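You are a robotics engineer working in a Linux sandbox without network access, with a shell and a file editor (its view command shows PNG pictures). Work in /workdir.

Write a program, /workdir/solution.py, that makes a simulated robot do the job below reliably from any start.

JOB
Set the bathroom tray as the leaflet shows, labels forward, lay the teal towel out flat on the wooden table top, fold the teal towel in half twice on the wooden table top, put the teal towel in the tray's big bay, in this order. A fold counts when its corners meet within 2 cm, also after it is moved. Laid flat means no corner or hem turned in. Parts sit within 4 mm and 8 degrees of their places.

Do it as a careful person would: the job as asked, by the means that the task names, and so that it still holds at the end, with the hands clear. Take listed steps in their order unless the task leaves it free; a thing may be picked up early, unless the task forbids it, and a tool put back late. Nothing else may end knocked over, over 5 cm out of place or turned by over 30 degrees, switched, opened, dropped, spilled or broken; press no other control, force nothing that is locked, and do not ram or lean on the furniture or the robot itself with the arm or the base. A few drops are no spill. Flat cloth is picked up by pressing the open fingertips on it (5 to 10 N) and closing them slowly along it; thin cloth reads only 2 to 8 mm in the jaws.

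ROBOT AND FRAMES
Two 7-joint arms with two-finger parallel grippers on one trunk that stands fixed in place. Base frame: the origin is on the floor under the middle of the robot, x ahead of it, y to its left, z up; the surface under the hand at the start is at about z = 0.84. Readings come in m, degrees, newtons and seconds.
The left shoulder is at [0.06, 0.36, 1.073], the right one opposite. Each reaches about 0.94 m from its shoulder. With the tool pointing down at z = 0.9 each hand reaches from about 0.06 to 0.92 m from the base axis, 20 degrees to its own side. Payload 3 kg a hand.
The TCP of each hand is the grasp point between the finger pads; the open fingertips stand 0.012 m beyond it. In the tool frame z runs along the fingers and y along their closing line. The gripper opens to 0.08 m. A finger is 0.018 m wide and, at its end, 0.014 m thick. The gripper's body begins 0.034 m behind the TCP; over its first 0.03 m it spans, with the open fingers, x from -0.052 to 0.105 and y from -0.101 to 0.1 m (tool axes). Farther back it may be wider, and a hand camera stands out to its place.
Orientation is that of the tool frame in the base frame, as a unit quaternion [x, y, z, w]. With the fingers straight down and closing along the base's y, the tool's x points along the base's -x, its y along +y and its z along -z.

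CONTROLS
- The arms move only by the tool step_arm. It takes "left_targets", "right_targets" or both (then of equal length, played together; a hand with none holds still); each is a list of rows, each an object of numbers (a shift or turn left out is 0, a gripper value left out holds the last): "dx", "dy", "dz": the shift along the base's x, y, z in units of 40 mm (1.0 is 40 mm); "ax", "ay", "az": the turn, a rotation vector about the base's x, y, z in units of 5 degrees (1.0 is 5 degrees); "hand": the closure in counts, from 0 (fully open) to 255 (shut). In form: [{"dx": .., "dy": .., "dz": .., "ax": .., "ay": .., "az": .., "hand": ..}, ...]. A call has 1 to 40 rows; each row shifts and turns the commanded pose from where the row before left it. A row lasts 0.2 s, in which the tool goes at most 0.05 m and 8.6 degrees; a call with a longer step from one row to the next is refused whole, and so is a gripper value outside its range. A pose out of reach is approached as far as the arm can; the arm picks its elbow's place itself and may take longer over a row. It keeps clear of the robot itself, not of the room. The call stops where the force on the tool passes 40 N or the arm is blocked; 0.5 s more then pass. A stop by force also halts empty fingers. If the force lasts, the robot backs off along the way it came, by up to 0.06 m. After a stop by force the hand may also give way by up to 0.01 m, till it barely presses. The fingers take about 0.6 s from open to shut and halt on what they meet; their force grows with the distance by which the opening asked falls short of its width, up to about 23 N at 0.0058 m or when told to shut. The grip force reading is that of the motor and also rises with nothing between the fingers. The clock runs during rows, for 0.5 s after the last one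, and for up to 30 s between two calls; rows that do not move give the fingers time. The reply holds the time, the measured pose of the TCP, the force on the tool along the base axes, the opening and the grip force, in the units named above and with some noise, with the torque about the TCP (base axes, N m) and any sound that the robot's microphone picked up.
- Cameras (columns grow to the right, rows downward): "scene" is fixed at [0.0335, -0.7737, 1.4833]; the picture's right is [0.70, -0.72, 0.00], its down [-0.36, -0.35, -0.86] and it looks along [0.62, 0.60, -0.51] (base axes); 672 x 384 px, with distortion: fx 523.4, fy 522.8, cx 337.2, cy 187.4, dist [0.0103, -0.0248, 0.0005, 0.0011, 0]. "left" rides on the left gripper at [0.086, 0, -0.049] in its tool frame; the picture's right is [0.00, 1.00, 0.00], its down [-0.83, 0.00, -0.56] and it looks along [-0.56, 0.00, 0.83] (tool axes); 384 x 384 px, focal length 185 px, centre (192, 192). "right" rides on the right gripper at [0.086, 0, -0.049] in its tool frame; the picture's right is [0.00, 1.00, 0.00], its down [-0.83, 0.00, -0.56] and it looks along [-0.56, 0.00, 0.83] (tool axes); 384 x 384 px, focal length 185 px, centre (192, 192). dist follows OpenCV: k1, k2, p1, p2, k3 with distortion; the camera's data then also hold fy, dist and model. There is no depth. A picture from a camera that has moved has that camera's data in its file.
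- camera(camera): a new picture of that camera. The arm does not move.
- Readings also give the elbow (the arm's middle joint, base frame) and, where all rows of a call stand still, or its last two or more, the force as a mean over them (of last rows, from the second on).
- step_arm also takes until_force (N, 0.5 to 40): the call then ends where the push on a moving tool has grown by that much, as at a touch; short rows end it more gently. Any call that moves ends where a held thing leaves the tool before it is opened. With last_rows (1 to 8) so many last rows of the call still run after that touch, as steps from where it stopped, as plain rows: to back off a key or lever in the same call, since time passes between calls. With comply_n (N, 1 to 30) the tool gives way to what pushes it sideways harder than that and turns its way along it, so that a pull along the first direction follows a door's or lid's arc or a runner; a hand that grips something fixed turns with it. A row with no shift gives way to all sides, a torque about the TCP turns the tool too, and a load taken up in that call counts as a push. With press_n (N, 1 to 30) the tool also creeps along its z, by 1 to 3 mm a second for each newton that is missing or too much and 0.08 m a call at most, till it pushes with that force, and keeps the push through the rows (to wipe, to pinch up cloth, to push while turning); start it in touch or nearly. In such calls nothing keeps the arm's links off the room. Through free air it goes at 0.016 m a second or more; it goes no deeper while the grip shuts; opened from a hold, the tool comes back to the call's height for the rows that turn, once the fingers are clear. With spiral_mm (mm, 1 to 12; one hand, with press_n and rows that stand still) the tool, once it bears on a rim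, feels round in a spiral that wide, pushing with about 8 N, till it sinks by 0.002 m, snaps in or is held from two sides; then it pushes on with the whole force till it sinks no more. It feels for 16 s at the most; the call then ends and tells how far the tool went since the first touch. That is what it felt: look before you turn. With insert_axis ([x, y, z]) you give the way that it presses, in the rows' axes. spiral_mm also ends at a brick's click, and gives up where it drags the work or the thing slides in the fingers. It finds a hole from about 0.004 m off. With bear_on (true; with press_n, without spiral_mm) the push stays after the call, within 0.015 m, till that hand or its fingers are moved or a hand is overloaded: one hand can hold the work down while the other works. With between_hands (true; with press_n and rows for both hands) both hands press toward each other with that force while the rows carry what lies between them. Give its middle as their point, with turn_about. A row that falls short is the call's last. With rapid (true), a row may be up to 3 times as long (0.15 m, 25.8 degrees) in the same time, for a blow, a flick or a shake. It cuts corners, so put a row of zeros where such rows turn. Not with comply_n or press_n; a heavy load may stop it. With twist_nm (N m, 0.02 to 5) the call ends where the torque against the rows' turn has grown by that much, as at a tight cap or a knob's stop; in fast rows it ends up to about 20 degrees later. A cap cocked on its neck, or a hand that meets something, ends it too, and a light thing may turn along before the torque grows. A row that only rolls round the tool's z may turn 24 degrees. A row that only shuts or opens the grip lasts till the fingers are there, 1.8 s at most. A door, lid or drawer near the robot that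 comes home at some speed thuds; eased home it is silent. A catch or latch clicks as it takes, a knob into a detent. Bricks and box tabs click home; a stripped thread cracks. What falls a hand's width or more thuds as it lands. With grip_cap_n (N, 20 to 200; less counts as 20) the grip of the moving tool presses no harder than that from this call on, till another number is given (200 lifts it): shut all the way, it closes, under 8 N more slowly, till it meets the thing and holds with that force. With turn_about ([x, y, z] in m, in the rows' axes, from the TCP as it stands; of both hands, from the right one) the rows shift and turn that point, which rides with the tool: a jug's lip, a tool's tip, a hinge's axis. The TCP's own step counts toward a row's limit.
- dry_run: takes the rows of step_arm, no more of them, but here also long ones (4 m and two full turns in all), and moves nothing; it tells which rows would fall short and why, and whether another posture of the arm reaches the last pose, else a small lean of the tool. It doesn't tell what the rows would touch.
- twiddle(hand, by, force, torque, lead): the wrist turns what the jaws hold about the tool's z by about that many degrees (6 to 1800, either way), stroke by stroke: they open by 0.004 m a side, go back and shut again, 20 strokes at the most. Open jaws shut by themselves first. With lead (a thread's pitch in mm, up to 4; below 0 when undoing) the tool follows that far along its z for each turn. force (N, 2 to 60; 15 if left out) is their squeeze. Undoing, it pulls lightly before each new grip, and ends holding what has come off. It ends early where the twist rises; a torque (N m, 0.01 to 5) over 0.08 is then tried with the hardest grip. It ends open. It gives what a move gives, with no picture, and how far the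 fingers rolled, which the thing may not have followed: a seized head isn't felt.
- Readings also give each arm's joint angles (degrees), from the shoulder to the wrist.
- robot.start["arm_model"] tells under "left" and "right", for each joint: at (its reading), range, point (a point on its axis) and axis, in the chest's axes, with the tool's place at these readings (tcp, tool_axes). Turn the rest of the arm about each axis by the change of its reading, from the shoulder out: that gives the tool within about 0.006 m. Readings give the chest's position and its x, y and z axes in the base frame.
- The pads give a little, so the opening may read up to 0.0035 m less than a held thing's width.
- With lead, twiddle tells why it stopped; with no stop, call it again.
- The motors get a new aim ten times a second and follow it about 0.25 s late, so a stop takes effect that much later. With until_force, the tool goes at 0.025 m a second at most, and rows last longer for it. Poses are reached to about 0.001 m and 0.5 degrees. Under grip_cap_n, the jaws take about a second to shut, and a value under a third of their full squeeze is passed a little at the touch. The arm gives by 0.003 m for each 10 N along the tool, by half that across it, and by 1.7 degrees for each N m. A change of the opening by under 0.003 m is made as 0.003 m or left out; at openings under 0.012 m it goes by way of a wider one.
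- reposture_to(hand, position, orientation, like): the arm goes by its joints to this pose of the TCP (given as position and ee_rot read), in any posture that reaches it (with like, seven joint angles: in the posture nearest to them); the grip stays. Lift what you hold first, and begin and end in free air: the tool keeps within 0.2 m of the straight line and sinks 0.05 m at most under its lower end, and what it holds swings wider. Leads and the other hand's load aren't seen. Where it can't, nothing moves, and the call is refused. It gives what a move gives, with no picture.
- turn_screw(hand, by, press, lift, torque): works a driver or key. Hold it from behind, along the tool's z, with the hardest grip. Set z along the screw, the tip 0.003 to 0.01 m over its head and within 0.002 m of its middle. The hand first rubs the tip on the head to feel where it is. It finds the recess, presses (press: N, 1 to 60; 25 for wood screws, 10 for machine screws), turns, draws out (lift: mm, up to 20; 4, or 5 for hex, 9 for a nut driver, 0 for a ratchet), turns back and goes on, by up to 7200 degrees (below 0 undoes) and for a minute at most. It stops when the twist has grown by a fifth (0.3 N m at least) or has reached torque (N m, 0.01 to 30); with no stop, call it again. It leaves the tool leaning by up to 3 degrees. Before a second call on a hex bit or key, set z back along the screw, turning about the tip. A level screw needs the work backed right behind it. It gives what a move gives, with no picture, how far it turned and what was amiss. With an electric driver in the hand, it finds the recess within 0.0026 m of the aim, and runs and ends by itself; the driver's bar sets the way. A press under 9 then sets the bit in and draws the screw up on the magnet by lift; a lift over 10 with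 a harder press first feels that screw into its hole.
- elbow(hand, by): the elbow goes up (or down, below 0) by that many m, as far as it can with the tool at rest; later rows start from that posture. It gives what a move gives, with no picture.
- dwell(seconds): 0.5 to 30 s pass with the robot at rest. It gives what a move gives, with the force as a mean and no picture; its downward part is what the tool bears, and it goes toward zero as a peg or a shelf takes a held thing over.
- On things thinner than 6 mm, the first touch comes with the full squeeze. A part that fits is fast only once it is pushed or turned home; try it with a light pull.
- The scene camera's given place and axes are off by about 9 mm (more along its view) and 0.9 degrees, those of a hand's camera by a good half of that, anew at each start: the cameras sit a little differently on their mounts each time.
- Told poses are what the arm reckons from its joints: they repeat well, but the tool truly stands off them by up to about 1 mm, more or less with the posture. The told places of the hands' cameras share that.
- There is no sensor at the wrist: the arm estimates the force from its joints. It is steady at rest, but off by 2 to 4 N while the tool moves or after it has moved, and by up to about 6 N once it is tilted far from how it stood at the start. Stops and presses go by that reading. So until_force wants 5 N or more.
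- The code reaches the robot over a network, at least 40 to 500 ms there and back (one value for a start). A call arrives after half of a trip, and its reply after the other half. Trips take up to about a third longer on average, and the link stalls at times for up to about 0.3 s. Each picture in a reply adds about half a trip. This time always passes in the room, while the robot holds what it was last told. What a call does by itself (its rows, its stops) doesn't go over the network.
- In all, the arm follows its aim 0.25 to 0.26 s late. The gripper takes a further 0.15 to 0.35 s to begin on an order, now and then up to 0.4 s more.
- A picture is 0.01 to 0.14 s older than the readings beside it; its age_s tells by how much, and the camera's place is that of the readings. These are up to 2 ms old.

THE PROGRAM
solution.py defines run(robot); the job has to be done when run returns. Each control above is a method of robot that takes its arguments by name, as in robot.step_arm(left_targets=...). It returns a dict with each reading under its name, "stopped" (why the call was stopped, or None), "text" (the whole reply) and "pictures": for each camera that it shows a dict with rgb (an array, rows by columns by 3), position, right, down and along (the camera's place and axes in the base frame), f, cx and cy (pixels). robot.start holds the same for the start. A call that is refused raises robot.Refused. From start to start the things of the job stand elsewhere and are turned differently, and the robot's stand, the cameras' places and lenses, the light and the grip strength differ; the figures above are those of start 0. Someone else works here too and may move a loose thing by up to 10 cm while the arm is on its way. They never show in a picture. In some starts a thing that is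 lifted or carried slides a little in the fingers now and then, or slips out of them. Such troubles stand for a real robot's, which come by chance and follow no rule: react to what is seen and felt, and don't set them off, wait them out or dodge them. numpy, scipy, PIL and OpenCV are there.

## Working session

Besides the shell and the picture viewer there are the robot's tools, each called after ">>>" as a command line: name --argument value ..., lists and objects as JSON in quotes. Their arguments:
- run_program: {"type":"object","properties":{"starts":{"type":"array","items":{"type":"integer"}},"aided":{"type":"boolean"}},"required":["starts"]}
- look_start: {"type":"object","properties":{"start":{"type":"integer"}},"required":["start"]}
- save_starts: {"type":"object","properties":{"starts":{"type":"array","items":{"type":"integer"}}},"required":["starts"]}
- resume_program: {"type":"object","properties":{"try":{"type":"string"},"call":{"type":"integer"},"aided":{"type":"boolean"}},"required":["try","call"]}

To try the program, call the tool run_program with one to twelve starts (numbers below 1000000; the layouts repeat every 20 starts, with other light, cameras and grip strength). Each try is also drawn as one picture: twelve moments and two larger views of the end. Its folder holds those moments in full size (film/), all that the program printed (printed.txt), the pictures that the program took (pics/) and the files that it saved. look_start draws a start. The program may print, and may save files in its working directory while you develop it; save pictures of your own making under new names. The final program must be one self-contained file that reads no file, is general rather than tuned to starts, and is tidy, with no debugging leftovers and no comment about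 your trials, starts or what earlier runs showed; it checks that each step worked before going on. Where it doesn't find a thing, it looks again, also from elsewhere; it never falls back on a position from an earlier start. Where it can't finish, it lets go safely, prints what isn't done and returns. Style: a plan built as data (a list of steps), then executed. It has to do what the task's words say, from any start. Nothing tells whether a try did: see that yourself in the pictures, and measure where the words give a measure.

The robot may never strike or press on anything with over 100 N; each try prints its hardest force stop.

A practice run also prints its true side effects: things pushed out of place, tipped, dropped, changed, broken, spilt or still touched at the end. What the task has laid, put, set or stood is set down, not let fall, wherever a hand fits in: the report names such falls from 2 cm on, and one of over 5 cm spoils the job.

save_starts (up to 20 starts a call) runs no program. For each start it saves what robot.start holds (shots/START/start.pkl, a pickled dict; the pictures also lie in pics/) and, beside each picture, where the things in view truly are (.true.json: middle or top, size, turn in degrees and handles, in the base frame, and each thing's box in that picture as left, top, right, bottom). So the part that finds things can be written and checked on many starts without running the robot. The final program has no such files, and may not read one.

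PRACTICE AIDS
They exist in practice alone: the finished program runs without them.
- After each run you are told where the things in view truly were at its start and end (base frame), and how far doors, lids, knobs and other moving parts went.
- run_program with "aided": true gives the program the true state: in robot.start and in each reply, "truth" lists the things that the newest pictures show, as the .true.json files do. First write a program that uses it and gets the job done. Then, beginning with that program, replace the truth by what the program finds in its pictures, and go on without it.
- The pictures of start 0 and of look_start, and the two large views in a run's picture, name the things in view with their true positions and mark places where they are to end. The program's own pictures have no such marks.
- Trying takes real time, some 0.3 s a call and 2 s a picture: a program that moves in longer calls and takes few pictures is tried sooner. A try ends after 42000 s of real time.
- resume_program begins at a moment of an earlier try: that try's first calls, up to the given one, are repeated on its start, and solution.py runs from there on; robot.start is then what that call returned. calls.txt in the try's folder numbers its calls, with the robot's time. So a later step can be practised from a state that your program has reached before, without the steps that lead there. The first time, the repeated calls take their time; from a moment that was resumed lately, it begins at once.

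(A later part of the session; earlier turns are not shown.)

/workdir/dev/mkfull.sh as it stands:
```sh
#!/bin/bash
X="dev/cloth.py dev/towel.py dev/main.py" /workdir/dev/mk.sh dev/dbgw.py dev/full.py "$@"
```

```bash
cd /workdir; cat dev/cloth.py dev/main.py
```

```text
TOWEL_LENGTH, TOWEL_WIDTH = 0.412, 0.29
OUTLINE_STEP = 0.002


@dataclass
class Corner:
    """A tip of the towel's outline; its flaw tells how little it looks like a flat corner of the cloth."""
    xy: np.ndarray
    ahead: np.ndarray
    behind: np.ndarray
    index: int
    flaw: float


@dataclass(frozen=True)
class Shape:
    """How the towel should lie: its sides, the height of its outline, and by how much a side may be off."""
    length: float
    width: float
    height: float
    leeway: float


class Cloth:
    """The towel and the table round it, as one view shows them from above."""

    def __init__(self, view, chart, z):
        self.chart = chart
        teal = chart.of(view, view.colour("teal"), z)
        self.seen = np.isfinite(teal)
        self.wood = chart.of(view, view.colour("wood"), TABLE) > 0.5
        self.light = chart.of(view, view.tones[..., 2], z)
        patches = cv2.morphologyEx(np.uint8(teal > 0.5), cv2.MORPH_CLOSE, np.ones((5, 5)))
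        contours = cv2.findContours(patches, cv2.RETR_EXTERNAL, cv2.CHAIN_APPROX_NONE)[0]
        contour = max(contours, key=cv2.contourArea, default=None)
        self.area = 0.0 if contour is None else cv2.contourArea(contour) * chart.cell ** 2
        if self.area < 0.0015:
            raise Setback("the towel was not found")
        ring = ndimage.gaussian_filter1d(chart.place(contour[:, 0, ::-1]), 1.5, axis=0, mode="wrap")
        run = np.cumsum(np.linalg.norm(ring - np.roll(ring, 1, 0), axis=1))
        self.outline = np.array([np.interp(np.arange(0.0, run[-1], OUTLINE_STEP), run, axis, period=run[-1]) for axis in ring.T]).T
        self.inside = chart.mask(self.outline)

    @property
    def middle(self):
        return self.chart.xy[self.inside].mean(0)

    @property
    def is_whole(self):
        """Whether all of the outline was in sight."""
        return not np.any(ndimage.binary_dilation(self.inside, iterations=3) & ~self.seen)

    def near(self, xy, radius):
        return np.linalg.norm(self.chart.xy - xy, axis=2) < radius

    def is_bare(self, xy, radius):
        return self.wood[self.near(xy, radius)].mean() > 0.97

    def table_front(self):
        """The x of the table's front edge."""
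        top = (self.wood | self.inside).sum(1) / np.maximum(self.seen.sum(1), 1)
        return self.chart.place((np.argmax(top > 0.5), 0))[0]

    def corner_at(self, index):
        middles, ways, crook = [], [], 0.0
        for sense in (1, -1):
            side = self.outline.take(index + sense * np.arange(4, 21), 0, mode="wrap")
            middles.append(side.mean(0))
            _, spread, axes = np.linalg.svd(side - middles[-1])
            ways.append(axes[0] * np.sign(axes[0] @ (side[-1] - side[0])))
            crook += spread[1] / math.sqrt(len(side))
        tip = self.outline[index]
        angle = wrap(heading(ways[1]) - heading(ways[0]))
        if 40.0 < angle < 140.0:
            tip = middles[0] + ways[0] * np.linalg.solve(np.c_[ways[0], -ways[1]], middles[1] - middles[0])[0]
        patch = self.near(tip + 0.025 * unit(ways[0] + ways[1]), 0.013) & self.seen
        shading = self.light[patch].std() if patch.any() else 1.0
        flaw = abs(angle - 90.0) / 35 + crook / 0.004 + np.linalg.norm(tip - self.outline[index]) / 0.012 + shading / 0.12
        return Corner(tip, ways[0], ways[1], index, flaw)

    def corners(self):
        """The tips of the outline that are in sight, the likeliest corners first."""
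        ahead, behind = (np.roll(self.outline, k, 0) - self.outline for k in (-12, 12))
        bulge = np.sum(ahead[:, ::-1] * [-1, 1] * behind, 1) > 0
        sharp = np.where(bulge, -np.linalg.norm(ahead - behind, axis=1), -1.0)
        tips = np.flatnonzero((sharp == ndimage.maximum_filter1d(sharp, 25, mode="wrap")) & (sharp > -0.043))
        found = [self.corner_at(index) for index in tips if self.seen[self.near(self.outline[index], 0.008)].all()]
        return sorted(found, key=lambda corner: corner.flaw)

    def hems(self):
        """Pairs of tips to lift the towel by, and whether a short hem lies between them.

        First come those that look like the ends of a hem, then the others, the farthest apart first."""
        found = []
        for first, second in itertools.permutations(self.corners(), 2):
            run = (second.index - first.index) % len(self.outline) * OUTLINE_STEP
            chord = np.linalg.norm(second.xy - first.xy)
            short = chord < TOWEL_WIDTH + 0.025
            flaw = first.flaw + second.flaw + (run - chord) / 0.04 + abs((TOWEL_WIDTH if short else TOWEL_LENGTH) - chord) / 0.04
            if flaw < 4.6:
                found.append((flaw, first, second, short))
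            elif chord > 0.27 and run <= len(self.outline) * OUTLINE_STEP / 2:
                found.append((100.0 + flaw / 2 - chord / 0.02, first, second, False))
        return [hem[1:] for hem in sorted(found, key=lambda hem: hem[0])]

    def quad(self):
        """The corners of a four-sided outline: near left, near right, far right and far left."""
        turn = wrap(cv2.minAreaRect(np.float32(self.outline * 1000))[2], 90.0)
        return [self.corner_at(int(np.argmax(self.outline @ towards(turn + angle)))) for angle in (135, 225, 315, 45)]

    def has_shape(self, shape):
        """Whether the outline is a rectangle of this size, with no corner or hem turned in or sticking out."""
        tips = np.array([corner.xy for corner in self.quad()])
        sides = np.sort(np.linalg.norm(tips - np.roll(tips, 1, 0), axis=1))
        bow = max(abs(depth_inside(tips, xy)) for xy in self.outline)
        error = np.abs(sides - np.repeat([shape.width, shape.length], 2)).max()
        return error < shape.leeway and bow < 0.018 and self.area > 0.9 * shape.length * shape.width

    def tip_offset(self, xy):
        """How far from this place the tip lies that was seen there; none for a tip too blunt to be told again."""
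        if np.linalg.norm(self.outline - xy, axis=1).min() > 0.02:
            raise Setback("the towel's corner is not where it should be")
        offsets = (corner.xy - xy for corner in self.corners())
        return next((offset for offset in offsets if np.linalg.norm(offset) < 0.015), np.zeros(2))

    def hem_offset(self, xy, inward):
        """How far inward of this place the outline passes."""
        along, aside = ((self.outline - xy) @ np.c_[inward, left_of(inward)]).T
        near = along[(np.abs(aside) < 0.012) & (np.abs(along) < 0.03)]
        if not len(near):
            raise Setback("the towel's hem is not where it should be")
        return near.min()


LEAFLET_ORDER = (ORANGE, GREEN, PINK, DISH, SOAP, MUG, COVER)


@dataclass
class Step:
    """A step of the job: how it is done, whether its result holds, and how the hands come free after a setback."""
    name: str
    do: Callable
    holds: Callable
    recover: Callable
    tries: int


def make_plan(setter, folder):
    return [
        Step("find the tray and its parts", setter.survey, setter.knows_all, setter.let_go, 4),
        *(Step(f"set the {part.name}", partial(setter.set, part), partial(setter.is_seated, part), setter.recover, 5) for part in LEAFLET_ORDER),
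        Step("check the tray", partial(setter.check, LEAFLET_ORDER), lambda: setter.checked, setter.recover, 4),
        Step("lay the towel flat", folder.lay_flat, folder.lies_flat, folder.let_go, 8),
        Step("fold the towel once", folder.fold_once, partial(folder.lies, STRIP), folder.let_go, 5),
        Step("fold the towel again", folder.fold_twice, partial(folder.lies, PACKET), folder.let_go, 5),
        Step("put the towel in the bay", folder.stow, folder.lies_stowed, folder.let_go, 5),
    ]


def execute(plan):
    """Does the steps in order and returns those that are left undone.

    After a setback it goes on from the last step whose result still holds."""
    index, shaken = 0, False
    while index < len(plan):
        try:
            if shaken:
                plan[index].recover()
                index, shaken = next((k + 1 for k in range(index, -1, -1) if plan[k].holds()), 0), False
                continue
            plan[index].do()
            if not plan[index].holds():
                raise Setback("it did not come out right")
            print(f"done: {plan[index].name}")
            index += 1
        except Setback as setback:
            print(f"setback: {plan[index].name}: {setback}")
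            plan[index].tries -= 1
            shaken = True
            if plan[index].tries <= 0:
                break
    return plan[index:]


def run(robot):
    arms = Arms(robot)
    eyes = Eyes(arms)
    setter = TraySetter(arms, eyes)
    undone = execute(make_plan(setter, TowelFolder(arms, eyes, setter)))
    for finish in (*(step.recover for step in undone[:1]), setter.park):
        try:
            finish()
        except Setback as setback:
            print(f"setback while clearing the hands: {setback}")
    print("not done: " + ", ".join(step.name for step in undone) if undone else "the job is done")
```

```bash
cd /workdir; cat dev/towel.py
```

```text
# The towel when it lies flat, folded once and folded twice.
FLAT, STRIP, PACKET = Shape(TOWEL_LENGTH, TOWEL_WIDTH, 0.004, 0.022), Shape(0.415, 0.143, 0.011, 0.013), Shape(0.203, 0.146, 0.016, 0.014)
SHOULDER_ROOM = 0.28
# The inner layer gains on the outer one in the second fold, so the first fold leaves it this much short.
LAYER_LEAD = 0.008
# The ways of the hands: how far along, and how high over the table.
DRAG_ARC = ((0.04, 0.395), (0.13, 0.375), (0.20, 0.335), (0.28, 0.27), (0.33, 0.21))
LAY_ARC = ((0.01, 0.285), (0.055, 0.262), (0.125, 0.225), (0.195, 0.165), (0.25, 0.09), (0.28, 0.027))
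# The same, by shares of the whole way.
FIRST_FOLD_ARC = ((0.1, 0.06), (0.45, 0.135), (0.6, 0.13), (0.9, 0.06), (1.0, 0.03))
SECOND_FOLD_ARC = ((0.08, 0.06), (0.42, 0.17), (0.6, 0.165), (0.9, 0.08), (1.0, 0.045))
STOW_ARC = ((0.0, 0.205), (0.2, 0.165), (0.5, 0.13), (0.8, 0.085), (1.0, 0.035))


@dataclass(frozen=True)
class Bite:
    """How the fingers take so many layers of the towel at a hem."""
    depth: float  # of the inner finger from the hem
    gap: float  # of the outer finger from the hem
    step: float  # how much higher the inner finger stands
    skim: int  # for how many eighths of its stroke the outer finger stays down on the table
    press: float
    thinnest: float  # the least opening at which they hold all the layers


ONE_LAYER = Bite(0.038, 0.012, 0.0, 0, 8.0, 0.0022)
TWO_LAYERS = Bite(0.047, 0.007, 0.0044, 4, 10.0, 0.007)
FOUR_LAYERS = Bite(0.07, 0.004, 0.0178, 3, 18.0, 0.0128)


@dataclass
class Pinch:
    """Where the open fingers are pressed on the cloth. A ploughing pinch keeps its inner finger still."""
    pose: np.ndarray
    opening: float
    plough: np.ndarray = None
    bite: Bite = ONE_LAYER

    def closing(self):
        """The rows that shut the fingers, with the lower one skimming the table till it has reached the cloth."""
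        steps = 4 if self.plough is None else 8
        stroke, slope, rows = self.opening / steps, abs(tool_axes(self.pose)[2, 1]), []
        for k in range(1, steps + 1):
            shift = np.array([0.0, 0.0, -slope / 2]) if self.plough is None else self.plough / 2 - (0.0, 0.0, slope * (k <= self.bite.skim))
            rows.append(Arms.row(self.pose, shifted(self.pose, *(shift * stroke))) | {"hand": counts(self.opening - k * stroke)})
        return rows


def on_table(p, opening):
    """The pose at which the open fingertips stand about this place, the lower one just over the table."""
    across, closing, along = tool_axes(p).T
    depth = FINGERTIP * abs(along[2]) + 0.009 * abs(across[2]) + (opening / 2 + 0.01) * abs(closing[2])
    return shifted(p, *(-FINGERTIP * along[:2]), TABLE + 0.0032 + depth - p[2])


def corner_pinch(hand, corner, sense, yaw, lean=0.0):
    """A pinch across the hem that runs ahead of the corner (sense 1) or behind it (-1), at about this yaw."""
    along = corner.ahead if sense > 0 else corner.behind
    narrow = np.clip(corner.ahead @ corner.behind, 0.0, 0.5)
    xy = corner.xy + (0.026 + 0.02 * narrow) * along + 0.013 * sense * left_of(along)
    p = pose(xy, TABLE + 0.02, yaw + wrap(heading(along) - yaw, 180.0), lean * along)
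    for _ in range(12):
        if np.linalg.norm((backed(in_reach(hand, p), 0.207)[:3] - SHOULDER[other_than(hand)])[:2]) < SHOULDER_ROOM:
            p[4:] -= along * np.sign(along[0])
    return Pinch(on_table(in_reach(hand, p), 0.047), 0.047)


def hem_pinch(hand, hem, inward, yaw, bite):
    """A pinch with one finger on the table outside the hem and the other on top of the layers."""
    opening = bite.depth + bite.gap
    tilt = math.degrees(math.asin(bite.step / (opening + 0.014)))
    p = on_table(in_reach(hand, pose(hem + inward * (bite.depth - bite.gap) / 2, TABLE + 0.02, yaw, inward * tilt)), opening)
    closing = tool_axes(p)[:, 1]
    return Pinch(p, opening, closing * np.sign(closing[:2] @ inward), bite)


def arc(hand, start, end, shape, floor=TABLE):
    """Poses from one to the other at the heights of the shape."""
    return [in_reach(hand, pose(p, floor + z, p[3], p[4:])) for p, z in ((start + (end - start) * t, z) for t, z in shape)]


class TowelFolder:
    """Lays the towel out beside the tray, with its long side across the robot, folds it and puts it in the bay."""

    def __init__(self, arms, eyes, setter):
        self.arms, self.eyes, self.setter = arms, eyes, setter
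        self.front = None
        self.view = None
        self.twists = {}
        self.misses = 0

    # Seeing

    @property
    def side(self):
        """The y of the tray's side that faces the towel."""
        return placed(solid((TRAY_OUTLINE, 0.0)), self.setter.tray)[:, 1].min()

    def cloth(self, shape=FLAT):
        """The towel in the newest view from above, taken to be as high as this shape."""
        x = self.setter.tray[0]
        return Cloth(self.view, Chart((x - 0.3, self.side - 0.75), (x + 0.28, self.side + 0.22), 0.0015), TABLE + shape.height)

    def look(self, over=None):
        """Clears the hands and looks down on the towel, from other places too till all of it is in sight."""
        x, self.view = self.setter.tray[0], None
        over = np.array([x + 0.06, self.side - 0.24]) if over is None else over
        for _ in range(3):
            self.rise()
            at = (min(over[0] + 0.044, x + 0.17), over[1])
            self.arms.travel({"left": REST["left"], "right": in_reach("right", pose(at, 1.16, 0.0, LOOK_DOWN))}, opening=0.08, rest=1)
            self.view = self.eyes.look("right")
            cloth = self.cloth()
            if cloth.is_whole:
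                break
            over = np.array([cloth.outline[:, 0].max() - 0.07, cloth.middle[1]])
        if self.front is None:
            self.front = cloth.table_front()

    def close_look(self, hand, xy, radius):
        return Cloth(self.eyes.look(hand), Chart(xy - radius - 0.06, xy + radius + 0.06, 0.001), TABLE + FLAT.height)

    def corner_near(self, hand, xy, radius):
        """The likeliest corner of the towel that the hand's camera shows near this place."""
        corners = [corner for corner in self.close_look(hand, xy, radius).corners() if np.linalg.norm(corner.xy - xy) < radius]
        if not corners:
            raise Setback("the towel's corner is not where it should be")
        return corners[0]

    def is_over_table(self, xy):
        return self.front + 0.008 < xy[0] < self.front + 0.35 and xy[1] < self.side - 0.015

    def tips(self, shape):
        """The towel's corners: near left, near right, far right and far left."""
        return np.array([corner.xy for corner in self.cloth(shape).quad()])

    def lies(self, shape):
        return self.view is not None and self.cloth(shape).has_shape(shape)

    def lies_flat(self):
        """Whether the towel lies flat, and where the hands can get at its corners to fold it."""
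        if not self.lies(FLAT):
            return False
        near_left, near_right, _, far_left = tips = self.tips(FLAT)
        reach = np.linalg.norm(far_left - SHOULDER["left"][:2])
        return all(map(self.is_over_table, tips)) and reach < 0.94 and abs(heading(near_right - near_left) + 90.0) < 20.0

    def lies_stowed(self):
        bay = placed(solid((BAY_OUTLINE, 0.0)), self.setter.tray)[:, :2]
        return self.lies(PACKET) and min(depth_inside(bay, xy) for xy in self.cloth(PACKET).outline) > -0.006

    # Handling

    def rise(self):
        low = {hand: self.arms.pose(hand) for hand in HANDS if self.arms.pose(hand)[2] < 0.99}
        if low:
            self.arms.move({hand: shifted(p, dz=1.02 - p[2]) for hand, p in low.items()})

    def hover(self, pinches):
        """Brings the open hands over their pinches."""
        ways = {hand: [in_reach(hand, shifted(pinch.pose, dz=z)) for z in (0.17, 0.06)] for hand, pinch in pinches.items()}
        self.arms.travel(ways, opening=next(iter(pinches.values())).opening, rest=1)
        for hand, way in ways.items():
            self.arms.check(hand, way[-1])

    def aim(self, pinches, tips):
        """Hovers, and shifts each pinch by as much as its corner turns out to lie elsewhere."""
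        self.hover(pinches)
        for hand, tip in tips.items():
            pinches[hand].pose[:2] += self.close_look(hand, tip, 0.015).tip_offset(tip)

    def take_end(self, hem, inward, yaw, bite):
        """The right hand pinches all layers of the folded towel, with one finger just outside the outermost."""
        pinch = hem_pinch("right", hem, inward, yaw, bite)
        self.hover({"right": pinch})
        shift = inward * self.close_look("right", hem, 0.03).hem_offset(hem, inward)
        pinch.pose[:2] += shift
        self.pinch({"right": pinch})
        return hem + shift

    def pinch(self, pinches):
        """Presses the fingertips on the cloth and closes them slowly."""
        bite = next(iter(pinches.values())).bite
        self.arms.move({hand: [shifted(pinch.pose, dz=0.025), pinch.pose] for hand, pinch in pinches.items()}, step=0.025)
        self.arms.play({hand: [{}, *pinch.closing(), {}, {}] for hand, pinch in pinches.items()}, press_n=bite.press)
        self.check_held(pinches, bite.thinnest)

    def check_held(self, hands, thinnest):
        for hand in hands:
            if self.arms.width(hand) < thinnest:
                raise Setback(f"the {hand} hand does not hold all that it should of the towel")

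    def carry(self, ways, bite=ONE_LAYER, step=0.03):
        """Moves the hands with the towel, which thins a little in the fingers as it hangs."""
        self.arms.move(ways, step=step)
        self.check_held(ways, 0.84 * bite.thinnest)
        if max(self.arms.miss(hand, way[-1])[0] for hand, way in ways.items()) > 0.015:
            raise Setback("the hands fell short with the towel")

    def span(self, xy, z, direction, length, inward=0.0, back=0.0):
        """The poses in which the hands hold a hem that runs from the left one, at xy, in this direction."""
        along = towards(direction)
        return tuple(in_reach(hand, pose(xy + along * length * (hand == "right"), z, direction + self.twists[hand],
                                         SIDE[hand] * inward * along - (back, 0.0))) for hand in HANDS)

    def carry_hem(self, spans, step=0.03):
        self.carry(dict(zip(HANDS, zip(*spans))), step=step)

    def hem_in_hand(self):
        """The direction and the distance from the left hand to the right one."""
        reach = (self.arms.pose("right") - self.arms.pose("left"))[:2]
        return heading(reach), np.linalg.norm(reach)

    # Laying flat

    def take_hem(self, left, right, sense, short):
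        """Pinches these two corners. The left hand pinches across the long hem, which it holds to the end, if it can do so upright."""
        direction = heading(right.xy - left.xy)
        self.twists = {"left": 90.0 * short, "right": 180.0}
        pinches = {"left": corner_pinch("left", left, -sense if short else sense, direction + self.twists["left"]),
                   "right": corner_pinch("right", right, -sense, direction + 180.0, 18.0 * short)}
        if short and (abs(tool_axes(pinches["left"].pose)[2, 1]) > 0.1):
            pinches["left"], self.twists["left"] = corner_pinch("left", left, sense, direction, 18.0), 0.0
        self.aim(pinches, {"left": left.xy, "right": right.xy})
        self.pinch(pinches)

    def hems_in_reach(self):
        """The hems that the hands can take: their left and right corner, the way round the outline and whether they are short."""
        for first, second, short in self.cloth().hems():
            for left, right, sense in ((first, second, 1), (second, first, -1)):
                if (self.is_over_table(left.xy) and self.is_over_table(right.xy) and -140.0 < heading(right.xy - left.xy) < 10.0
                        and np.linalg.norm(left.xy - SHOULDER["left"][:2]) < 0.9):
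                    yield left, right, sense, short

    def drag_open(self):
        """With a short hem in the hands: draws the towel out toward the robot and gives the right hand its far left corner."""
        gathered = 0.022 * (self.twists["left"] != 0.0)
        y = self.side - 0.07 - gathered
        far = min(self.front + 0.36, SHOULDER["left"][0] + math.sqrt(0.88 ** 2 - (y - SHOULDER["left"][1]) ** 2))
        length = TOWEL_WIDTH - 0.057 - gathered / 3

        def at(back, z, direction=-88.0):
            return self.span(np.array([far - back, y]), TABLE + z, direction, length, 15.0)

        direction, held = self.hem_in_hand()
        lifted = self.span(self.arms.pose("left")[:2] + 0.03 * left_of(towards(direction)), 1.0, direction, held, 18.0)
        self.carry_hem([lifted, at(0.12, 0.44, -75.0), at(0.03, 0.44, -85.0)], step=0.04)
        self.carry_hem([at(0.0, 0.43)], step=0.008)
        backs, heights = np.transpose(DRAG_ARC)
        last = far - max(self.front + 0.03, 0.315)
        brush = [at(back, np.interp(back, backs, heights)) for back in (*backs[backs < last - 0.01], last)]
        self.carry_hem([*brush, at(last, 0.05)])
        self.arms.grip(["right"], 0.05)
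        self.arms.move({"left": pose((max(far - 0.41, 0.2), y + 0.02), TABLE + 0.025, self.arms.pose("left")[3], (0.0, -15.0)),
                        "right": shifted(self.arms.pose("right"), 0.02, -0.02, 0.06)})
        expected = np.array([far - 0.09, y + 0.03 + gathered])
        self.arms.travel({"right": pose(expected - (0.0, 0.09), 1.05, 45.0)}, opening=0.08, rest=1)
        corner = self.corner_near("right", expected, 0.09)
        pinches = {"right": corner_pinch("right", corner, 1, 0.0)}
        self.aim(pinches, {"right": corner.xy})
        self.pinch(pinches)
        self.twists = {"left": self.twists["left"] - 90.0, "right": 0.0}

    def hang_and_lay(self):
        """With a long hem in the hands: hangs the towel over the table's front, draws the hem taut and lays it away."""
        left, right = self.arms.pose("left"), self.arms.pose("right")
        direction, _ = self.hem_in_hand()
        hang = np.array([self.front + 0.008, self.side - 0.056])
        back = float(np.clip((0.335 - hang[0]) * 350, 0.0, 22.0))
        if direction > -45.0:
            yaw, ahead = self.twists["right"], shifted(left, max(0.28 - left[0], 0.0), 0.0, 0.02)
            lift = [(left, pose(right[:2] - (0.0, 0.03), 0.98, yaw - 10.0)), (ahead, pose(ahead[:2] + 0.28 * towards(-45.0), 1.05, yaw - 45.0))]
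        else:
            lift = [self.span(left[:2] - (0.03, 0.0), 1.0, direction, 0.33)]
        turning = self.span(np.array([max(hang[0], 0.36), hang[1]]), 1.18, -70.0, 0.29)
        self.carry_hem([*lift, turning, self.span(hang, 1.18, -90.0, 0.30, back=back)], step=0.045)
        self.arms.touch({"right": self.span(hang, 1.18, -90.0, 0.38, back=back)[1]}, 7, step=0.01)
        length = self.hem_in_hand()[1] - 0.008
        self.carry_hem([self.span(hang + (x, 0.0), TABLE + z, -90.0, length, back=back * max(1.0 - x / 0.15, 0.0)) for x, z in LAY_ARC])
        self.arms.grip(HANDS, 0.05)

    def tow(self):
        """Where no two tips can be taken: draws the towel along the table by one, so that it falls open another way."""
        corners = [corner for corner in self.cloth().corners() if self.is_over_table(corner.xy)]
        if not corners:
            raise Setback("no corner of the towel can be taken")
        pinches = {"right": corner_pinch("right", corners[self.misses % len(corners)], 1, 30.0)}
        self.hover(pinches)
        self.pinch(pinches)
        self.trail("right")

    def trail(self, hand):
        """Lifts the tip that the hand holds, trails the towel across the table from it and lets go."""
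        here = self.arms.pose(hand)
        ends = [(0.16, 0.03), (0.14, 0.46)] if hand == "right" else [(0.3, 0.22), (0.05, 0.05)]
        start, end = (pose((self.front + x, self.side - y), 0.0, here[3]) for x, y in ends)
        way = arc(hand, start, end, ((0.0, 0.44), (0.35, 0.36), (0.75, 0.2), (1.0, 0.03)))
        self.arms.move({hand: [shifted(here, max(0.3 - here[0], 0.0), 0.0, 0.03), *way]}, step=0.03)
        self.arms.grip([hand], 0.05)

    def lay_flat(self):
        for _ in range(6):
            if self.view is None:
                self.look()
            if self.lies_flat():
                return
            hem = next(self.hems_in_reach(), None)
            self.misses += 1
            if hem and self.misses % 3:
                self.take_hem(*hem)
                if hem[-1]:
                    self.drag_open()
                self.hang_and_lay()
                self.misses = 0
            else:
                self.tow()
            self.look()

    # Folding

    def fold_once(self):
        """Both hands take the near corners over to the far ones."""
        near_left, near_right, far_right, far_left = self.tips(FLAT)
        along, far_along = unit(near_right - near_left), unit(far_right - far_left)
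        tips = {"left": near_left, "right": near_right}
        pinches = {hand: hem_pinch(hand, tip + SIDE[hand] * 0.05 * along, left_of(along), heading(along) + 180.0 * (hand == "right"), ONE_LAYER)
                   for hand, tip in tips.items()}
        self.aim(pinches, tips)
        self.pinch(pinches)
        middle = (far_left + far_right) / 2 + LAYER_LEAD * far_along - 0.036 * left_of(far_along)
        length, ways = self.hem_in_hand()[1], {}
        for hand in HANDS:
            start = self.arms.pose(hand)
            end = middle - SIDE[hand] * (far_along * length / 2 + LAYER_LEAD / 2 * left_of(far_along))
            ways[hand] = arc(hand, start, pose(end, 0.0, start[3]), FIRST_FOLD_ARC)
        self.carry(ways)
        self.arms.grip(HANDS, 0.05)
        self.look(middle)

    def fold_twice(self):
        """The right hand takes the strip's left end over to its right end."""
        near_left, _, far_right, far_left = self.tips(STRIP)
        along = unit(far_right - far_left)
        across = -left_of(along)
        self.take_end(far_left + 0.05 * unit(near_left - far_left), along, heading(-across), TWO_LAYERS)
        start = self.arms.pose("right")
        end = pose(far_right + 0.04 * across - (0.041 + LAYER_LEAD) * along, 0.0, start[3])
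        self.carry({"right": arc("right", start, end, SECOND_FOLD_ARC)}, TWO_LAYERS)
        self.arms.grip(["right"], 0.06)
        self.look(end[:2] - 0.04 * along)

    def stow(self):
        """Lifts the folded towel by its open end and lays it into the bay, fold first."""
        near_left, near_right, far_right, far_left = tips = self.tips(PACKET)
        inward, across = unit(near_left + far_left - near_right - far_right), unit(near_right - far_right)
        length, middle, cloth = (near_left + far_left - near_right - far_right) @ inward / 2, tips.mean(0), self.cloth(PACKET)
        hems = [far_right + distance * across for distance in (0.042, 0.05, 0.06, 0.07)]
        hem = next((xy for xy in hems if cloth.is_bare(xy - 0.022 * inward, 0.012)), hems[-1])
        hem = self.take_end(hem, inward, heading(inward) - 90.0, FOUR_LAYERS)
        start, bay = self.arms.pose("right"), self.setter.on_tray((*BAY_OUTLINE.mean(0), TRAY_FLOOR, 180.0))
        turn = wrap(bay[3] - heading(inward))
        first, last = (pose(bay[:2] + turned(hem + distance * inward - middle, turn), bay[2] + 0.26, start[3] + turn) for distance in (length, 0.05))
        self.carry({"right": [shifted(start, *(0.01 * inward), 0.035)]}, FOUR_LAYERS)
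        lift = [pose(start[:2] + distance * inward, TABLE + z, start[3]) for distance, z in ((0.02, 0.08), (0.10, 0.18), (0.13, 0.26))]
        self.carry({"right": [*lift, first]}, FOUR_LAYERS)
        self.carry({"right": arc("right", first, last, STOW_ARC, bay[2])}, FOUR_LAYERS, step=0.02)
        self.arms.grip(["right"], 0.07)
        self.look(bay[:2])

    def let_go(self):
        """After a setback: sets down on the table what the hands still hold of the towel, and looks at it."""
        holding = [hand for hand in HANDS if 0.0015 < self.arms.width(hand) < 0.025]
        if any(self.arms.pose(hand)[2] > TABLE + 0.07 or self.arms.pose(hand)[0] < self.front for hand in holding):
            hand, other = holding[-1], other_than(holding[-1])
            self.arms.grip([other], 0.05)
            here = self.arms.pose(other)
            self.arms.move({other: [shifted(here, max(0.3 - here[0], 0.0), 0.0, 0.08), REST[other]]})
            self.trail(hand)
        self.arms.grip(HANDS, 0.06)
        self.look()
```

```bash
cd /workdir; cat dev/mk.sh dev/dbg.py dev/dbgt.py dev/dbgw.py dev/full.py dev/t_plan.py dev/e21.py dev/ts.sh dev/lg.sh dev/tl.sh dev/pv.py
```

```text
#!/bin/bash
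cd /workdir; cat dev/core.py dev/see.py dev/find.py dev/room.py dev/tray.py ${X:-} dev/dbg.py dev/dbgt.py "$@" > solution.py; python3 -m py_compile solution.py && wc -l solution.py

# ---- debugging only
import time, os, pickle, traceback
_log=open('log.txt','a'); _t0=time.time(); START=int(os.getcwd().split('start')[-1].split('_')[0])
def log(*a):
    _log.write(' '.join(str(np.round(x,4).tolist()) if isinstance(x,np.ndarray) else ('%.4g'%x if isinstance(x,float) else str(x)) for x in a)+'\n'); _log.flush()
STD=('position','ee_rot','ft_force','moment','width','gripper_force','joint angles','elbow','joints allow','chest','time','mean force','stops so far')
_call=Arms.call; TR={}; NP=[0]
def _dcall(s,control,**k):
    r=_call(s,control,**k)
    for t in r.get('truth') or []: TR[t['name']]=t
    if control!='camera':
        n=[l[:210] for l in r['text'].split('\n') if l and not any(x in l.split(':')[0] for x in STD)]
        n=[l for l in n if 'changed by as much as was asked' not in l]
        if n: log('   NOTE',n,'w',r['left_width'],r['right_width'])
        for h in HANDS:
            q=r[h+'_joint angles']
            if h+'_targets' in k and (q[6]>116 or q[6]<-206): log('   JOINTS',h,q)
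    return r
Arms.call=_dcall
def mm(c): return '('+' '.join('%d'%round(1000*x) for x in c)+')'
def towel(a,tag):
    t=TR['teal towel']
    log(tag,'t%.0f/%.0f'%(a.now['time'],time.time()-_t0),'w',a.width('left'),a.width('right'),' '.join(mm(c) for c in t['own_corners']),t['lies_open'],t['top_z'])
    return np.array(t['own_corners'])
def snap(a,tag,cam='scene'):
    p=a.call('camera',camera=cam)['pictures'][cam]; NP[0]+=1
    cv2.imwrite('s%02d_%s.png'%(NP[0],tag),p['rgb'][:,:,::-1]); return p
def guarded(f):
    def run(robot):
        for t in robot.start.get('truth') or []: TR[t['name']]=t
        a=Arms(robot)
        try: f(a)
        except Setback as e: log('SETBACK',e,[f.name+':%d'%f.lineno for f in traceback.extract_tb(e.__traceback__)][2:],a.pose('left'),a.pose('right')); snap(a,'fail')
        except Exception:
            log(traceback.format_exc())
            if 'm_start' in os.getcwd(): raise
    return run
NM=dict(zip(PARTS,['shampoo refill','shower gel refill','body lotion refill','tooth mug','lemon soap','china soap dish','mug cover']))
_look=Eyes.look
def _dlook(s,hand):
    a=s.arms; p=a.call('camera',camera=hand)['pictures'][hand]; NP[0]+=1
    pickle.dump(dict(p,hand=hand,tcp=np.array(a.now[hand+'_position']),axes=a.axes(hand),width=a.width(hand),truth=dict(TR),mount=s.mounts.get(hand,np.zeros(6)),caller=traceback.extract_stack()[-2].name),open('p%03d.pkl'%NP[0],'wb'))
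    return View(p,a.now[hand+'_position'],a.axes(hand),a.width(hand),s.mounts.get(hand,np.zeros(6)))
Eyes.look=_dlook
def tplace(part):
    t=TR.get(NM[part])
    if t is None: return np.full(4,np.nan)
    return np.r_[t['centre'][:2],t['centre'][2]-part.height/2,t['yaw']-90*(part.kind=='bottle')]
def terr(part,p):
    if is_askew(p):
        t=TR.get(NM[part],{}); return 'ASKEW %.0f to %.0f true %s err %s'%(np.linalg.norm(p[4:]),heading(-p[4:]),t.get('tilt'),mm(placed(np.array([[0,0,part.height/2]]),p)[0]-t.get('centre',0)))
    e=p-tplace(part)
    if np.isnan(e[0]): return ''
    return mm(e[:3])+(' %.0f'%wrap(e[3],360 if part.kind=='bottle' else 180) if part.kind in('bottle','bar') else '')+(' TILT%s'%TR[NM[part]]['tilt'] if TR[NM[part]].get('tilt') else '')
def wrapm(cls,name,after=None,before=None):
    f=getattr(cls,name)
    def g(s,*a,**k):
        if before: before(s,*a,**k)
        r=f(s,*a,**k)
        if after: after(s,r,*a,**k)
        return r
    setattr(cls,name,g)
wrapm(TraySetter,'adopt',lambda s,r,views,part,*a: log(' p%d loc'%NP[0],part.name,terr(part,s.places[part]) if r else 'NOT FOUND'))
wrapm(TraySetter,'view_tray',lambda s,r,h: log('tray',h,s.tray,s.eyes.mounts[h]))
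wrapm(TraySetter,'approach',lambda s,t,w: log('t%.0f'%s.arms.now['time'],'TRANSFER',t.hand,t.part.name,'cost %.1f'%t.cost,'yaw %.0f->%.0f lean %.0f'%(t.take.pose[3],t.put.pose[3],np.linalg.norm(t.take.pose[4:]))+(' then %.0f'%np.linalg.norm(t.put.pose[4:]) if is_askew(s.places[t.part]) else ''),'to',mm(local(t.goal[:3],s.tray)[0])))
wrapm(TraySetter,'take',lambda s,r,t: log('  took w',s.arms.width(t.hand),np.round((s.arms.pose(t.hand)-t.take.pose)*[1e3,1e3,1e3,1,1,1],1)))
0 and wrapm(TraySetter,'follow_tray',lambda s,r,v: log('  follow',np.round((s.tray-s._t)*[1e3,1e3,1e3,1],1)),lambda s,v: setattr(s,'_t',s.tray))
wrapm(TraySetter,'lower',lambda s,r,hand,put,st: log('  landed',np.round((put-s._put)[:2]*1e3,1),np.round(r*1e3,1)))
wrapm(TraySetter,'carry',lambda s,r,t: setattr(s,'_put',r))
wrapm(Arms,'straighten',lambda s,r,h: s._j!=s.now[h+'_joint angles'] and log('  straighten',h,s._j,s.now[h+'_joint angles']),lambda s,h: setattr(s,'_j',s.now[h+'_joint angles']))
def tw(s,tag):
    t=TR.get('teal towel'); a=s.arms
    log(' p%d'%NP[0],tag,'t%.0f'%a.now['time'],*([' '.join(mm(c) for c in t['own_corners']),t['lies_open']] if t else []))
def _after_look(s,r,*a,**k):
    a_=s.cloth().area; c=s.cloth(FLAT if a_>.075 else STRIP if a_>.048 else PACKET); Q=np.array([q.xy for q in c.quad()]); tw(s,'look')
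    log('    quad',' '.join(mm(q) for q in Q),'sides',mm(np.linalg.norm(Q-np.roll(Q,-1,0),axis=1)),'bow %.0f area %.0f'%(1e3*max(abs(depth_inside(Q,xy)) for xy in c.outline),1e4*c.area),c.is_whole,'front %.3f side %.3f'%(s.front,s.side))
wrapm(TowelFolder,'look',_after_look)
def _cn(s,c,h,xy,r):
    t=TR.get('teal towel'); e=''
    if t: C=np.array(t['own_corners'])[:,:2]; e='true'+mm(min(c.xy-C,key=np.linalg.norm))
    log('  p%d corner'%NP[0],h,mm(c.xy-xy),'flaw %.1f'%c.flaw,e)
wrapm(TowelFolder,'corner_near',_cn)
wrapm(Cloth,'tip_offset',lambda s,r,xy: log('  p%d tip'%NP[0],mm(r),'true'+mm(min(xy+r-np.array(TR['teal towel']['own_corners'])[:,:2],key=np.linalg.norm)) if 'teal towel' in TR else ''))
wrapm(Cloth,'hem_offset',lambda s,r,xy,i: log('  p%d hem'%NP[0],mm(xy),'shift %.0f'%(1e3*r)))
wrapm(TowelFolder,'check_held',None,lambda s,hs,*a: log('  held',*[s.arms.width(h) for h in hs],traceback.extract_stack()[-3].name,'t%.0f'%s.arms.now['time']))
for _n in ('drag_open','hang_and_lay','tow','trail','fold_once','fold_twice','stow','let_go'): wrapm(TowelFolder,_n,None,lambda s,*a,_n=_n: log(_n.upper()))
wrapm(Arms,'touch',lambda s,r,p,f,**k: f==7 and log('  stretch',r,np.linalg.norm(s.pose('left')[:2]-s.pose('right')[:2])))
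MOCK='m_start' in os.getcwd()
if MOCK:
    def _poly(kind,least=0.0045):
        def f(s,*a):
            r=s.arms.robot; r.front=x=s.setter.tray[0]-.185; y=s.side-.036; r.least=least
            R=lambda x0,x1,y0,y1:[(x0,y0),(x0,y1),(x1,y1),(x1,y0)]; b=s.setter.tray[:2]+(0,-.046)
            r.poly={'heap':[(x+.02,y-.18),(x+.2,y-.375),(x+.3,y-.28),(x+.27,y-.16),(x+.12,y-.09)],'drag':R(x-.07,min(x+.34,.62 if x<.3 else .7),y-.01,y-.3),'flat':R(x+.03,x+.32,y,y-.412),'strip':R(x+.175,x+.32,y,y-.412),'packet':R(x+.175,x+.32,y-.202,y-.412),'bay':R(b[0]-.105,b[0]+.105,b[1]+.072,b[1]-.072)}[kind]
        return f
    wrapm(TowelFolder,'lay_flat',None,_poly('heap')); wrapm(TowelFolder,'drag_open',None,_poly('drag')); wrapm(TowelFolder,'hang_and_lay',None,_poly('flat'))
    wrapm(TowelFolder,'pinch',None,lambda s,*a: (k:={'fold_once':('strip',.005),'fold_twice':('packet',.009),'stow':('bay',.014)}.get(next((f.name for f in traceback.extract_stack() if f.name in ('fold_once','fold_twice','stow')),''))) and _poly(*k)(s))
wrapm(TowelFolder,'pinch',None,lambda s,P,*a: log('  pinch',*[np.round(p.pose*[1e3,1e3,1e3,1,1,1]).astype(int) for p in P.values()]))
def print(*a): log('>>',*a)
_si=Setback.__init__
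def _sinit(s,*a):
    _si(s,*a); log('   RAISE',[f.name+':%d'%f.lineno for f in traceback.extract_stack()[-6:-1] if f.name!='g'])
Setback.__init__=_sinit
wrapm(TraySetter,'check',lambda s,r,p: log('CHECK t%.0f/%.0f'%(s.arms.now['time'],time.time()-_t0),*[terr(p,s.seat(p)) for p in PARTS]))
for _c in (TraySetter,TowelFolder): wrapm(_c,'let_go',None,lambda s: (log('   at',*[np.round(s.arms.pose(h)*[1e3,1e3,1e3,1,1,1]).astype(int) for h in HANDS],*[s.arms.width(h) for h in HANDS]),snap(s.arms,'fail')))
_run=run
def run(robot):
    for t in robot.start.get('truth') or []: TR[t['name']]=t
    try: _run(robot)
    except Exception:
        log(traceback.format_exc())
        if MOCK: raise
    log('END real %.0f'%(time.time()-_t0))
import os,sys,json,time; os.makedirs('/tmp/m_start0',exist_ok=True); os.chdir('/tmp/m_start0')
exec(open('/workdir/solution.py').read()); import builtins; print=builtins.print
def one(L):
    TR.clear()
    for c in ['scene','right','left']:
        for t in json.load(open(f'/workdir/shots/{L}/pics/000_{c}.true.json'))['things']: TR[t['name']]=t
    T=TraySetter(type('A',(),dict(pose=staticmethod(lambda h:REST[h]))),None); T.tray=T.first_tray=np.r_[np.array(TR['wooden table top']['top'][:2])+[-0.24,0.41] if 'wooden table top' in TR else np.array(TR['teal towel']['centre'][:2])+[-.006,.397],TABLE,0]; T.places={p:tplace(p) for p in PARTS}; T.busy='left'; o='%d '%L; t0=time.time()
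    try:
      for part in (ORANGE,GREEN,PINK,DISH,SOAP,MUG,COVER):
        for i in range(8):
            if T.is_seated(part): break
            t=T.next_transfer(part); T.busy=t.hand; p=t.part
            w=[t.put.pose] if t.slides else T.way(t,t.take.pose,t.put.pose); T.places[p]=t.goal
            o+='|%s%s%s %.0f>%.0f/%.0f c%.1f h%s'%(t.hand[0],p.name[:2]+p.name[-1],'' if T.is_on_strip(t.goal) else '~' if t.slides else '*',t.take.pose[3],t.put.pose[3],np.linalg.norm(t.take.pose[4:]),t.cost,'NONE' if w is None else '%.0f'%((max(q[2] for q in w)-p.grip-TABLE)*1e3))
    except Setback as e: o+=' !!'+str(e)
    return o+' %.1fs'%(time.time()-t0)
import multiprocessing as mp
for o in mp.Pool(2).map(one,[int(a) for a in sys.argv[1:]] or range(20)): print(o)
import re,glob
def restore(a):
    E=Eyes(a); T=TraySetter(a,E); W=TowelFolder(a,E,T); T.busy='left'
    for f in sorted(glob.glob('/workdir/runs/0[2-9]*_start%d/log.txt'%START)):
        for l in open(f):
            if l.startswith('tray '):
                h=l.split()[1]; t,m=[np.array(eval(x)) for x in re.findall(r'\[[^\]]*\]',l)]
                if h not in E.mounts: E.mounts[h]=m; T.tray=T.first_tray=t
    T.places={p:tplace(p) for p in PARTS}
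    return E,T,W
def make_plan(setter,folder):
    return [Step("lay the towel flat", folder.lay_flat, folder.lies_flat, folder.let_go, 2),
        Step("fold the towel once", folder.fold_once, partial(folder.lies, STRIP), folder.let_go, 1),
        Step("fold the towel again", folder.fold_twice, partial(folder.lies, PACKET), folder.let_go, 2),
        Step("put the towel in the bay", folder.stow, partial(folder.lies, PACKET), folder.let_go, 2)]
@guarded
def run(a):
    E,T,W=restore(a); log('CHECK')
    a.travel(REST)
    if not MOCK:
        t=T.next_transfer(ORANGE); T.use(t.hand); T.go(t.hand,backed(t.take.pose),t.part.opening); T.take(t); T.set_down(t,T.carry(t)); T.park()
    else: E.mounts['right']=np.zeros(6)
    _on=T.on_tray; T.on_tray=lambda p: _on(p)-((0.0,0.31,0.006,0.0) if p[3]==180.0 else 0.0)
    execute(make_plan(T,W)); log('END')
#!/bin/bash
# ts.sh run start: terse towel log
W=150 /workdir/dev/tl.sh $1 $2 1 300 | grep -vE "carry t|TRANSFER|took|inhand|landed|RAISE|  pinch \[|^CHECK$|>> done|^ +at " | sed -E 's/ +quad .* sides/ sides/; s/ True *$//; s/ pinch t[0-9]+//; s/p[0-9]+ corner (l|r)[a-z]+/\1/; s/flaw //; s/ +/ /g; s/>> setback: [^:]*:/!!/' | tr '\n' '|' | sed -E 's/\|([A-Z_]{3,})\|/\n\1/g'; echo
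#!/bin/bash
# lg.sh run [width] : logs without tray lines
for d in /workdir/runs/0$1_*; do echo "== ${d##*/}"; grep -vE "JOINTS|^tray |straighten" $d/log.txt | sed -E "s/ 84[23]\)/)/g; s/front .*//; s/; the commanded pose is now the measured one//" | cut -c1-${2:-230}; done
#!/bin/bash
# tl.sh run start [from] [count]: towel part of a log
sed -n '/^CHECK/,$p' /workdir/runs/0$1_start$2/log.txt | grep -vE "JOINTS|^tray |straighten| loc " | sed -E "s/ 84[23]\)/)/g; s/front .*//; s/; the commanded pose is now the measured one//; s/ \(the readings are from after the stop\)//; s/out of reach, approached as far as the arm can//" | cut -c1-${W:-170} | tail -n +${3:-1} | head -${4:-50}
"""pv.py scale cols run:start:n ... -> v/a.png"""
import sys,pickle,cv2,numpy as np
ims=[]
for a in sys.argv[3:]:
    r,s,ns=a.split(':')
    for n in ns.split(','):
        im=pickle.load(open('/workdir/runs/0%s_start%s/p%03d.pkl'%(r,s,int(n)),'rb'))['rgb'][:,:,::-1].copy(); im=cv2.resize(im,None,fx=float(sys.argv[1]),fy=float(sys.argv[1])); cv2.putText(im,'%s p%s'%(s,n),(3,12),0,.45,(0,0,255),1); ims.append(im)
c=int(sys.argv[2]); ims+=[0*ims[0]]*(-len(ims)%c); cv2.imwrite('/workdir/v/a.png',np.vstack([np.hstack(ims[i:i+c]) for i in range(0,len(ims),c)]))
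```

```bash
cd /workdir; dev/mkfull.sh; python3 dev/t_plan.py 0 3 7 16; echo; cp solution.py /tmp/sol_now.py; B=/tmp/dev_bak_2231; ls $B | head -70 | tr '\n' ' '; diff $B/tray.py dev/tray.py | grep '^<' | head -150
```

```text
2091 solution.py
0 |lore 45>15/0 c1.0 h44|lgre* -80>-45/0 c0.5 h39|rore 15>15/50 c7.9 h40|lgre 45>45/0 c1.1 h44|rgre 15>15/25 c2.7 h40|lpie 5>-15/0 c0.7 h44|lmug* -60>-60/0 c0.2 h23|rsoh -10>90/0 c2.6 h44|rsop 78>90/0 c1.4 h60|rmug 45>45/0 c0.4 h44|rmur~ 90>90/0 c0.6 h18|rmur 45>45/0 c0.5 h105 14.2s
3 |rore 137>45/0 c2.0 h53|rgre* 216>45/0 c2.0 h39|rpie* 65>45/0 c0.3 h37|rore 105>105/50 c5.3 h40|lgre -15>-15/0 c0.6 h79|lgre 15>15/25 c1.9 h40|lpie -15>-15/0 c0.6 h44|lmug* -75>-75/0 c0.2 h23|rsoh -10>90/0 c2.5 h44|rsop 78>90/0 c1.4 h60|rmug 45>45/0 c0.3 h44|rmur~ 75>75/0 c0.9 h18|rmur 75>45/0 c0.4 h105 15.4s
7 |lore 15>-15/0 c0.8 h44|lgre* 51>-105/0 c1.6 h23|rore 105>105/50 c5.3 h40|lgre -15>-15/0 c0.6 h79|lgre 15>15/25 c1.9 h40|lpie -34>30/0 c0.9 h53|lmug* -75>-75/0 c0.2 h23|rsoh -10>90/0 c2.5 h44|rsop 78>90/0 c1.3 h60|rmug 45>45/0 c0.3 h44|rmur~ 60>60/0 c0.6 h18|rmur 45>45/0 c0.5 h105 15.7s
16 |lore 45>15/0 c1.2 h44|lpie* -25>-45/0 c0.4 h37|lmug* -45>-45/0 c0.4 h37|rore 90>90/50 c5.2 h40|lgre -152>30/0 c1.6 h44|lgre 15>15/25 c1.9 h40|lpie -15>-15/0 c0.6 h44|rsoh -10>90/0 c2.5 h44|rsop 78>90/0 c1.4 h60|rmug 45>45/0 c0.3 h53|rmur~ 90>90/0 c0.7 h18|rmur 45>45/0 c0.6 h105 13.6s

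cloth.py core.py dbg.py dbgt.py dbgw.py e1.py e10.py e11.py e12.py e13.py e14.py e15.py e16.py e17.py e18.py e19.py e2.py e20.py e21.py e22.py e3.py e4.py e5.py e6.py e7.py e8.py e9.py find.py full.py last.sh lg.sh lib0.py main.py mk.sh mkfull.sh mock.py mocktray.py multi.sh pv.py rect.py room.py see.py show.py t_cornerA.py t_heap.py t_held.py t_label.py t_label2.py t_like.py t_loc.py t_plan.py t_surv.py tl.sh towel.py tray.py ts.sh tw0.py var.py vt.py < 
<     def floor_under(self, part, xy):
<         if np.linalg.norm(xy[:2] - self.seat(part)[:2]) < 0.012:
<             return self.seat(part)[2]
<     def locate(self, views, part, near=None, window=0.012):
<         """Looks for the part in these views, all over or within a window round a place; tells whether it was found."""
<         chart, fits = Chart(self.tray[:2] + (-0.19, -0.42), self.tray[:2] + (0.26, 0.15), 0.002), []
<         for place in spot_part(views, part, chart, TABLE + 0.003, self.hidden(views, part)) if near is None else [near]:
<             like = likeness(views, part, place, hidden)
<             if like > 0.4 and like + sharpness > 1.35:
<                 fits.append((like + sharpness, len(fits), place, hidden, like, sharpness))
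<         place, hidden = max(fits)[2:4]
<         self.fits = fits
<         if part.kind == "bottle":
<             place[3], seen = label_heading(views, part, place, hidden)
<             if not seen and near is not None and np.linalg.norm(place[:2] - near[:2]) < 0.01:
<                 place[3] = near[3]
<             self.fitted(part, place, seen)
<         if self.busy != hand:
<             self.rest(self.busy)
<                 place[:] = self.on_tray((*on_tray, place[3] - before[3]))
<                 if not (part in covered or part in known and self.locate(views, part, known[part], 0.003) or self.locate(views, part)):
<         on_strip = self.is_on_strip(place)
<         fixed = self.blocks((part, *loose, *under), tray=not on_strip or pitch > 0)
<             p = pose(place[:2] - 0.004 * (pitch > 40) * towards(yaw), z, yaw, pitch * towards(yaw))
<             if not all(reachable(hand, q) for q in way):
<                 found[offset] = Hold(p, sweep, blockers, 4e4 * max(0.012 - room, 0.0) ** 2 + strain)
<         offsets = (0, 180) if part.kind == "bar" else range(0, 360, 15)
<             puts = self.holds(hand, part, goal, pitch, offsets)
<             takes = self.holds(hand, part, place, pitch, offsets if puts else ())
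<                 cost = take.cost + put.cost + 1.0 * rank + 3.0 * len({*take.blockers, *put.blockers}) + pitch / 30
<                     options.append(Transfer(hand, part, np.r_[goal[:3], place[3] + turn], take, put, cost))
<     def aside(self, part, needs):
<         options = [(cost + transfer.cost, k, transfer) for k, (cost, _, _, spot) in enumerate(sorted(spots)[:6])
<                    if (transfer := self.plan(part, spot, hands, any_turn=True))]
<         """A slide that frees a flat part from beside a wall, or None."""
<         place, options = self.places[part], []
<         offsets = (0, 180) if part.kind == "bar" else range(0, 360, 45)
<         body, blocks = solid((part.outline, 0.01)), self.blocks([part])
<         takes = self.holds(hand, part, place, 0, range(0, 360, 30), on_top=True)
<         for distance, angle in itertools.product((0.015, 0.03), range(0, 360, 45)):
<             goal = place + [*(distance * towards(self.tray[3] + angle)), 0.0, 0.0]
<             if min(clearance(placed(body, place + share * (goal - place)), blocks) for share in (0.5, 1.0)) < 0.002:
<             grips = self.holds(hand, part, goal, 0, offsets).values()
<             for (offset, put), grip in itertools.product(self.holds(hand, part, goal, 0, takes, on_top=True).items(), grips):
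<                 cost = sum(hold.cost + 3.0 * len(hold.blockers) for hold in (takes[offset], put, grip)) + 20 * distance
<                 options.append(Transfer(hand, part, goal, takes[offset], put, cost, slides=True))
<     def next_transfer(self, part):
<         """What to move next so that the part gets into its seat: the part itself, or what is in its way."""
<         later = [self.onward(other) for other in (DISH, SOAP) if other is not part and not self.is_seated(other)]
<         transfer, moved = self.onward(part) or self.aside(part, []), part
<             if transfer is None and moved.height < 0.05:
<                 transfer = self.slide(moved)
<             if transfer is None:
<                 break
<             if not transfer.blockers:
<             moved = transfer.blockers[0]
<             transfer = self.aside(moved, [need for need in (transfer, *later) if need])
<         start, over = (shifted(p, dz=part.sink * self.is_on_strip(at) + CARRY_GAP) for p, at in ((take, place), (put, transfer.goal)))
<         points = np.vstack([hand_points(part.held), load @ tool_axes(take)])
<         way = route(transfer.hand, start, shifted(over, dz=0.004), points, self.blocks([part]), load, stops)
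<         transfer = self.next_transfer(wanted)
<         for _ in range(5):
<             if not self.confirm(hand, part):
<             if (transfer.hand, transfer.part) == (hand, part) and np.linalg.norm(change[:3]) < 0.012 and np.abs(change[3:]).max() < 35:
<                 break
<         return transfer
<         self.inhand(transfer, self.eyes.look(hand))
<         self.arms.move({hand: shifted(at, dz=0.008)}, step=0.03, opening=0.0, rest=2)
<         self.landed(put, hand)
<         """Makes sure of where the part stands after it was set down."""
<         place = self.places[part]
<         if part.kind == "bottle" and self.is_on_strip(place):
<             self.use("left")
<             views = []
<             for yaw, z in sorted(LABEL_VIEWS, key=lambda view: abs(view[0] - self.arms.pose("left")[3])):
<                 yaw += self.tray[3]
<                 self.go("left", in_reach("left", pose(place[:2] - 0.05 * towards(yaw), z, yaw)), 0.08)
<                 views.append(self.eyes.look("left"))
<             found = self.locate(views, part, place, 0.003)
<         else:
<             found = self.confirm(hand, part)
<         if not found:
<             self.survey()
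<             self.inspect(transfer.hand, transfer.part)
```

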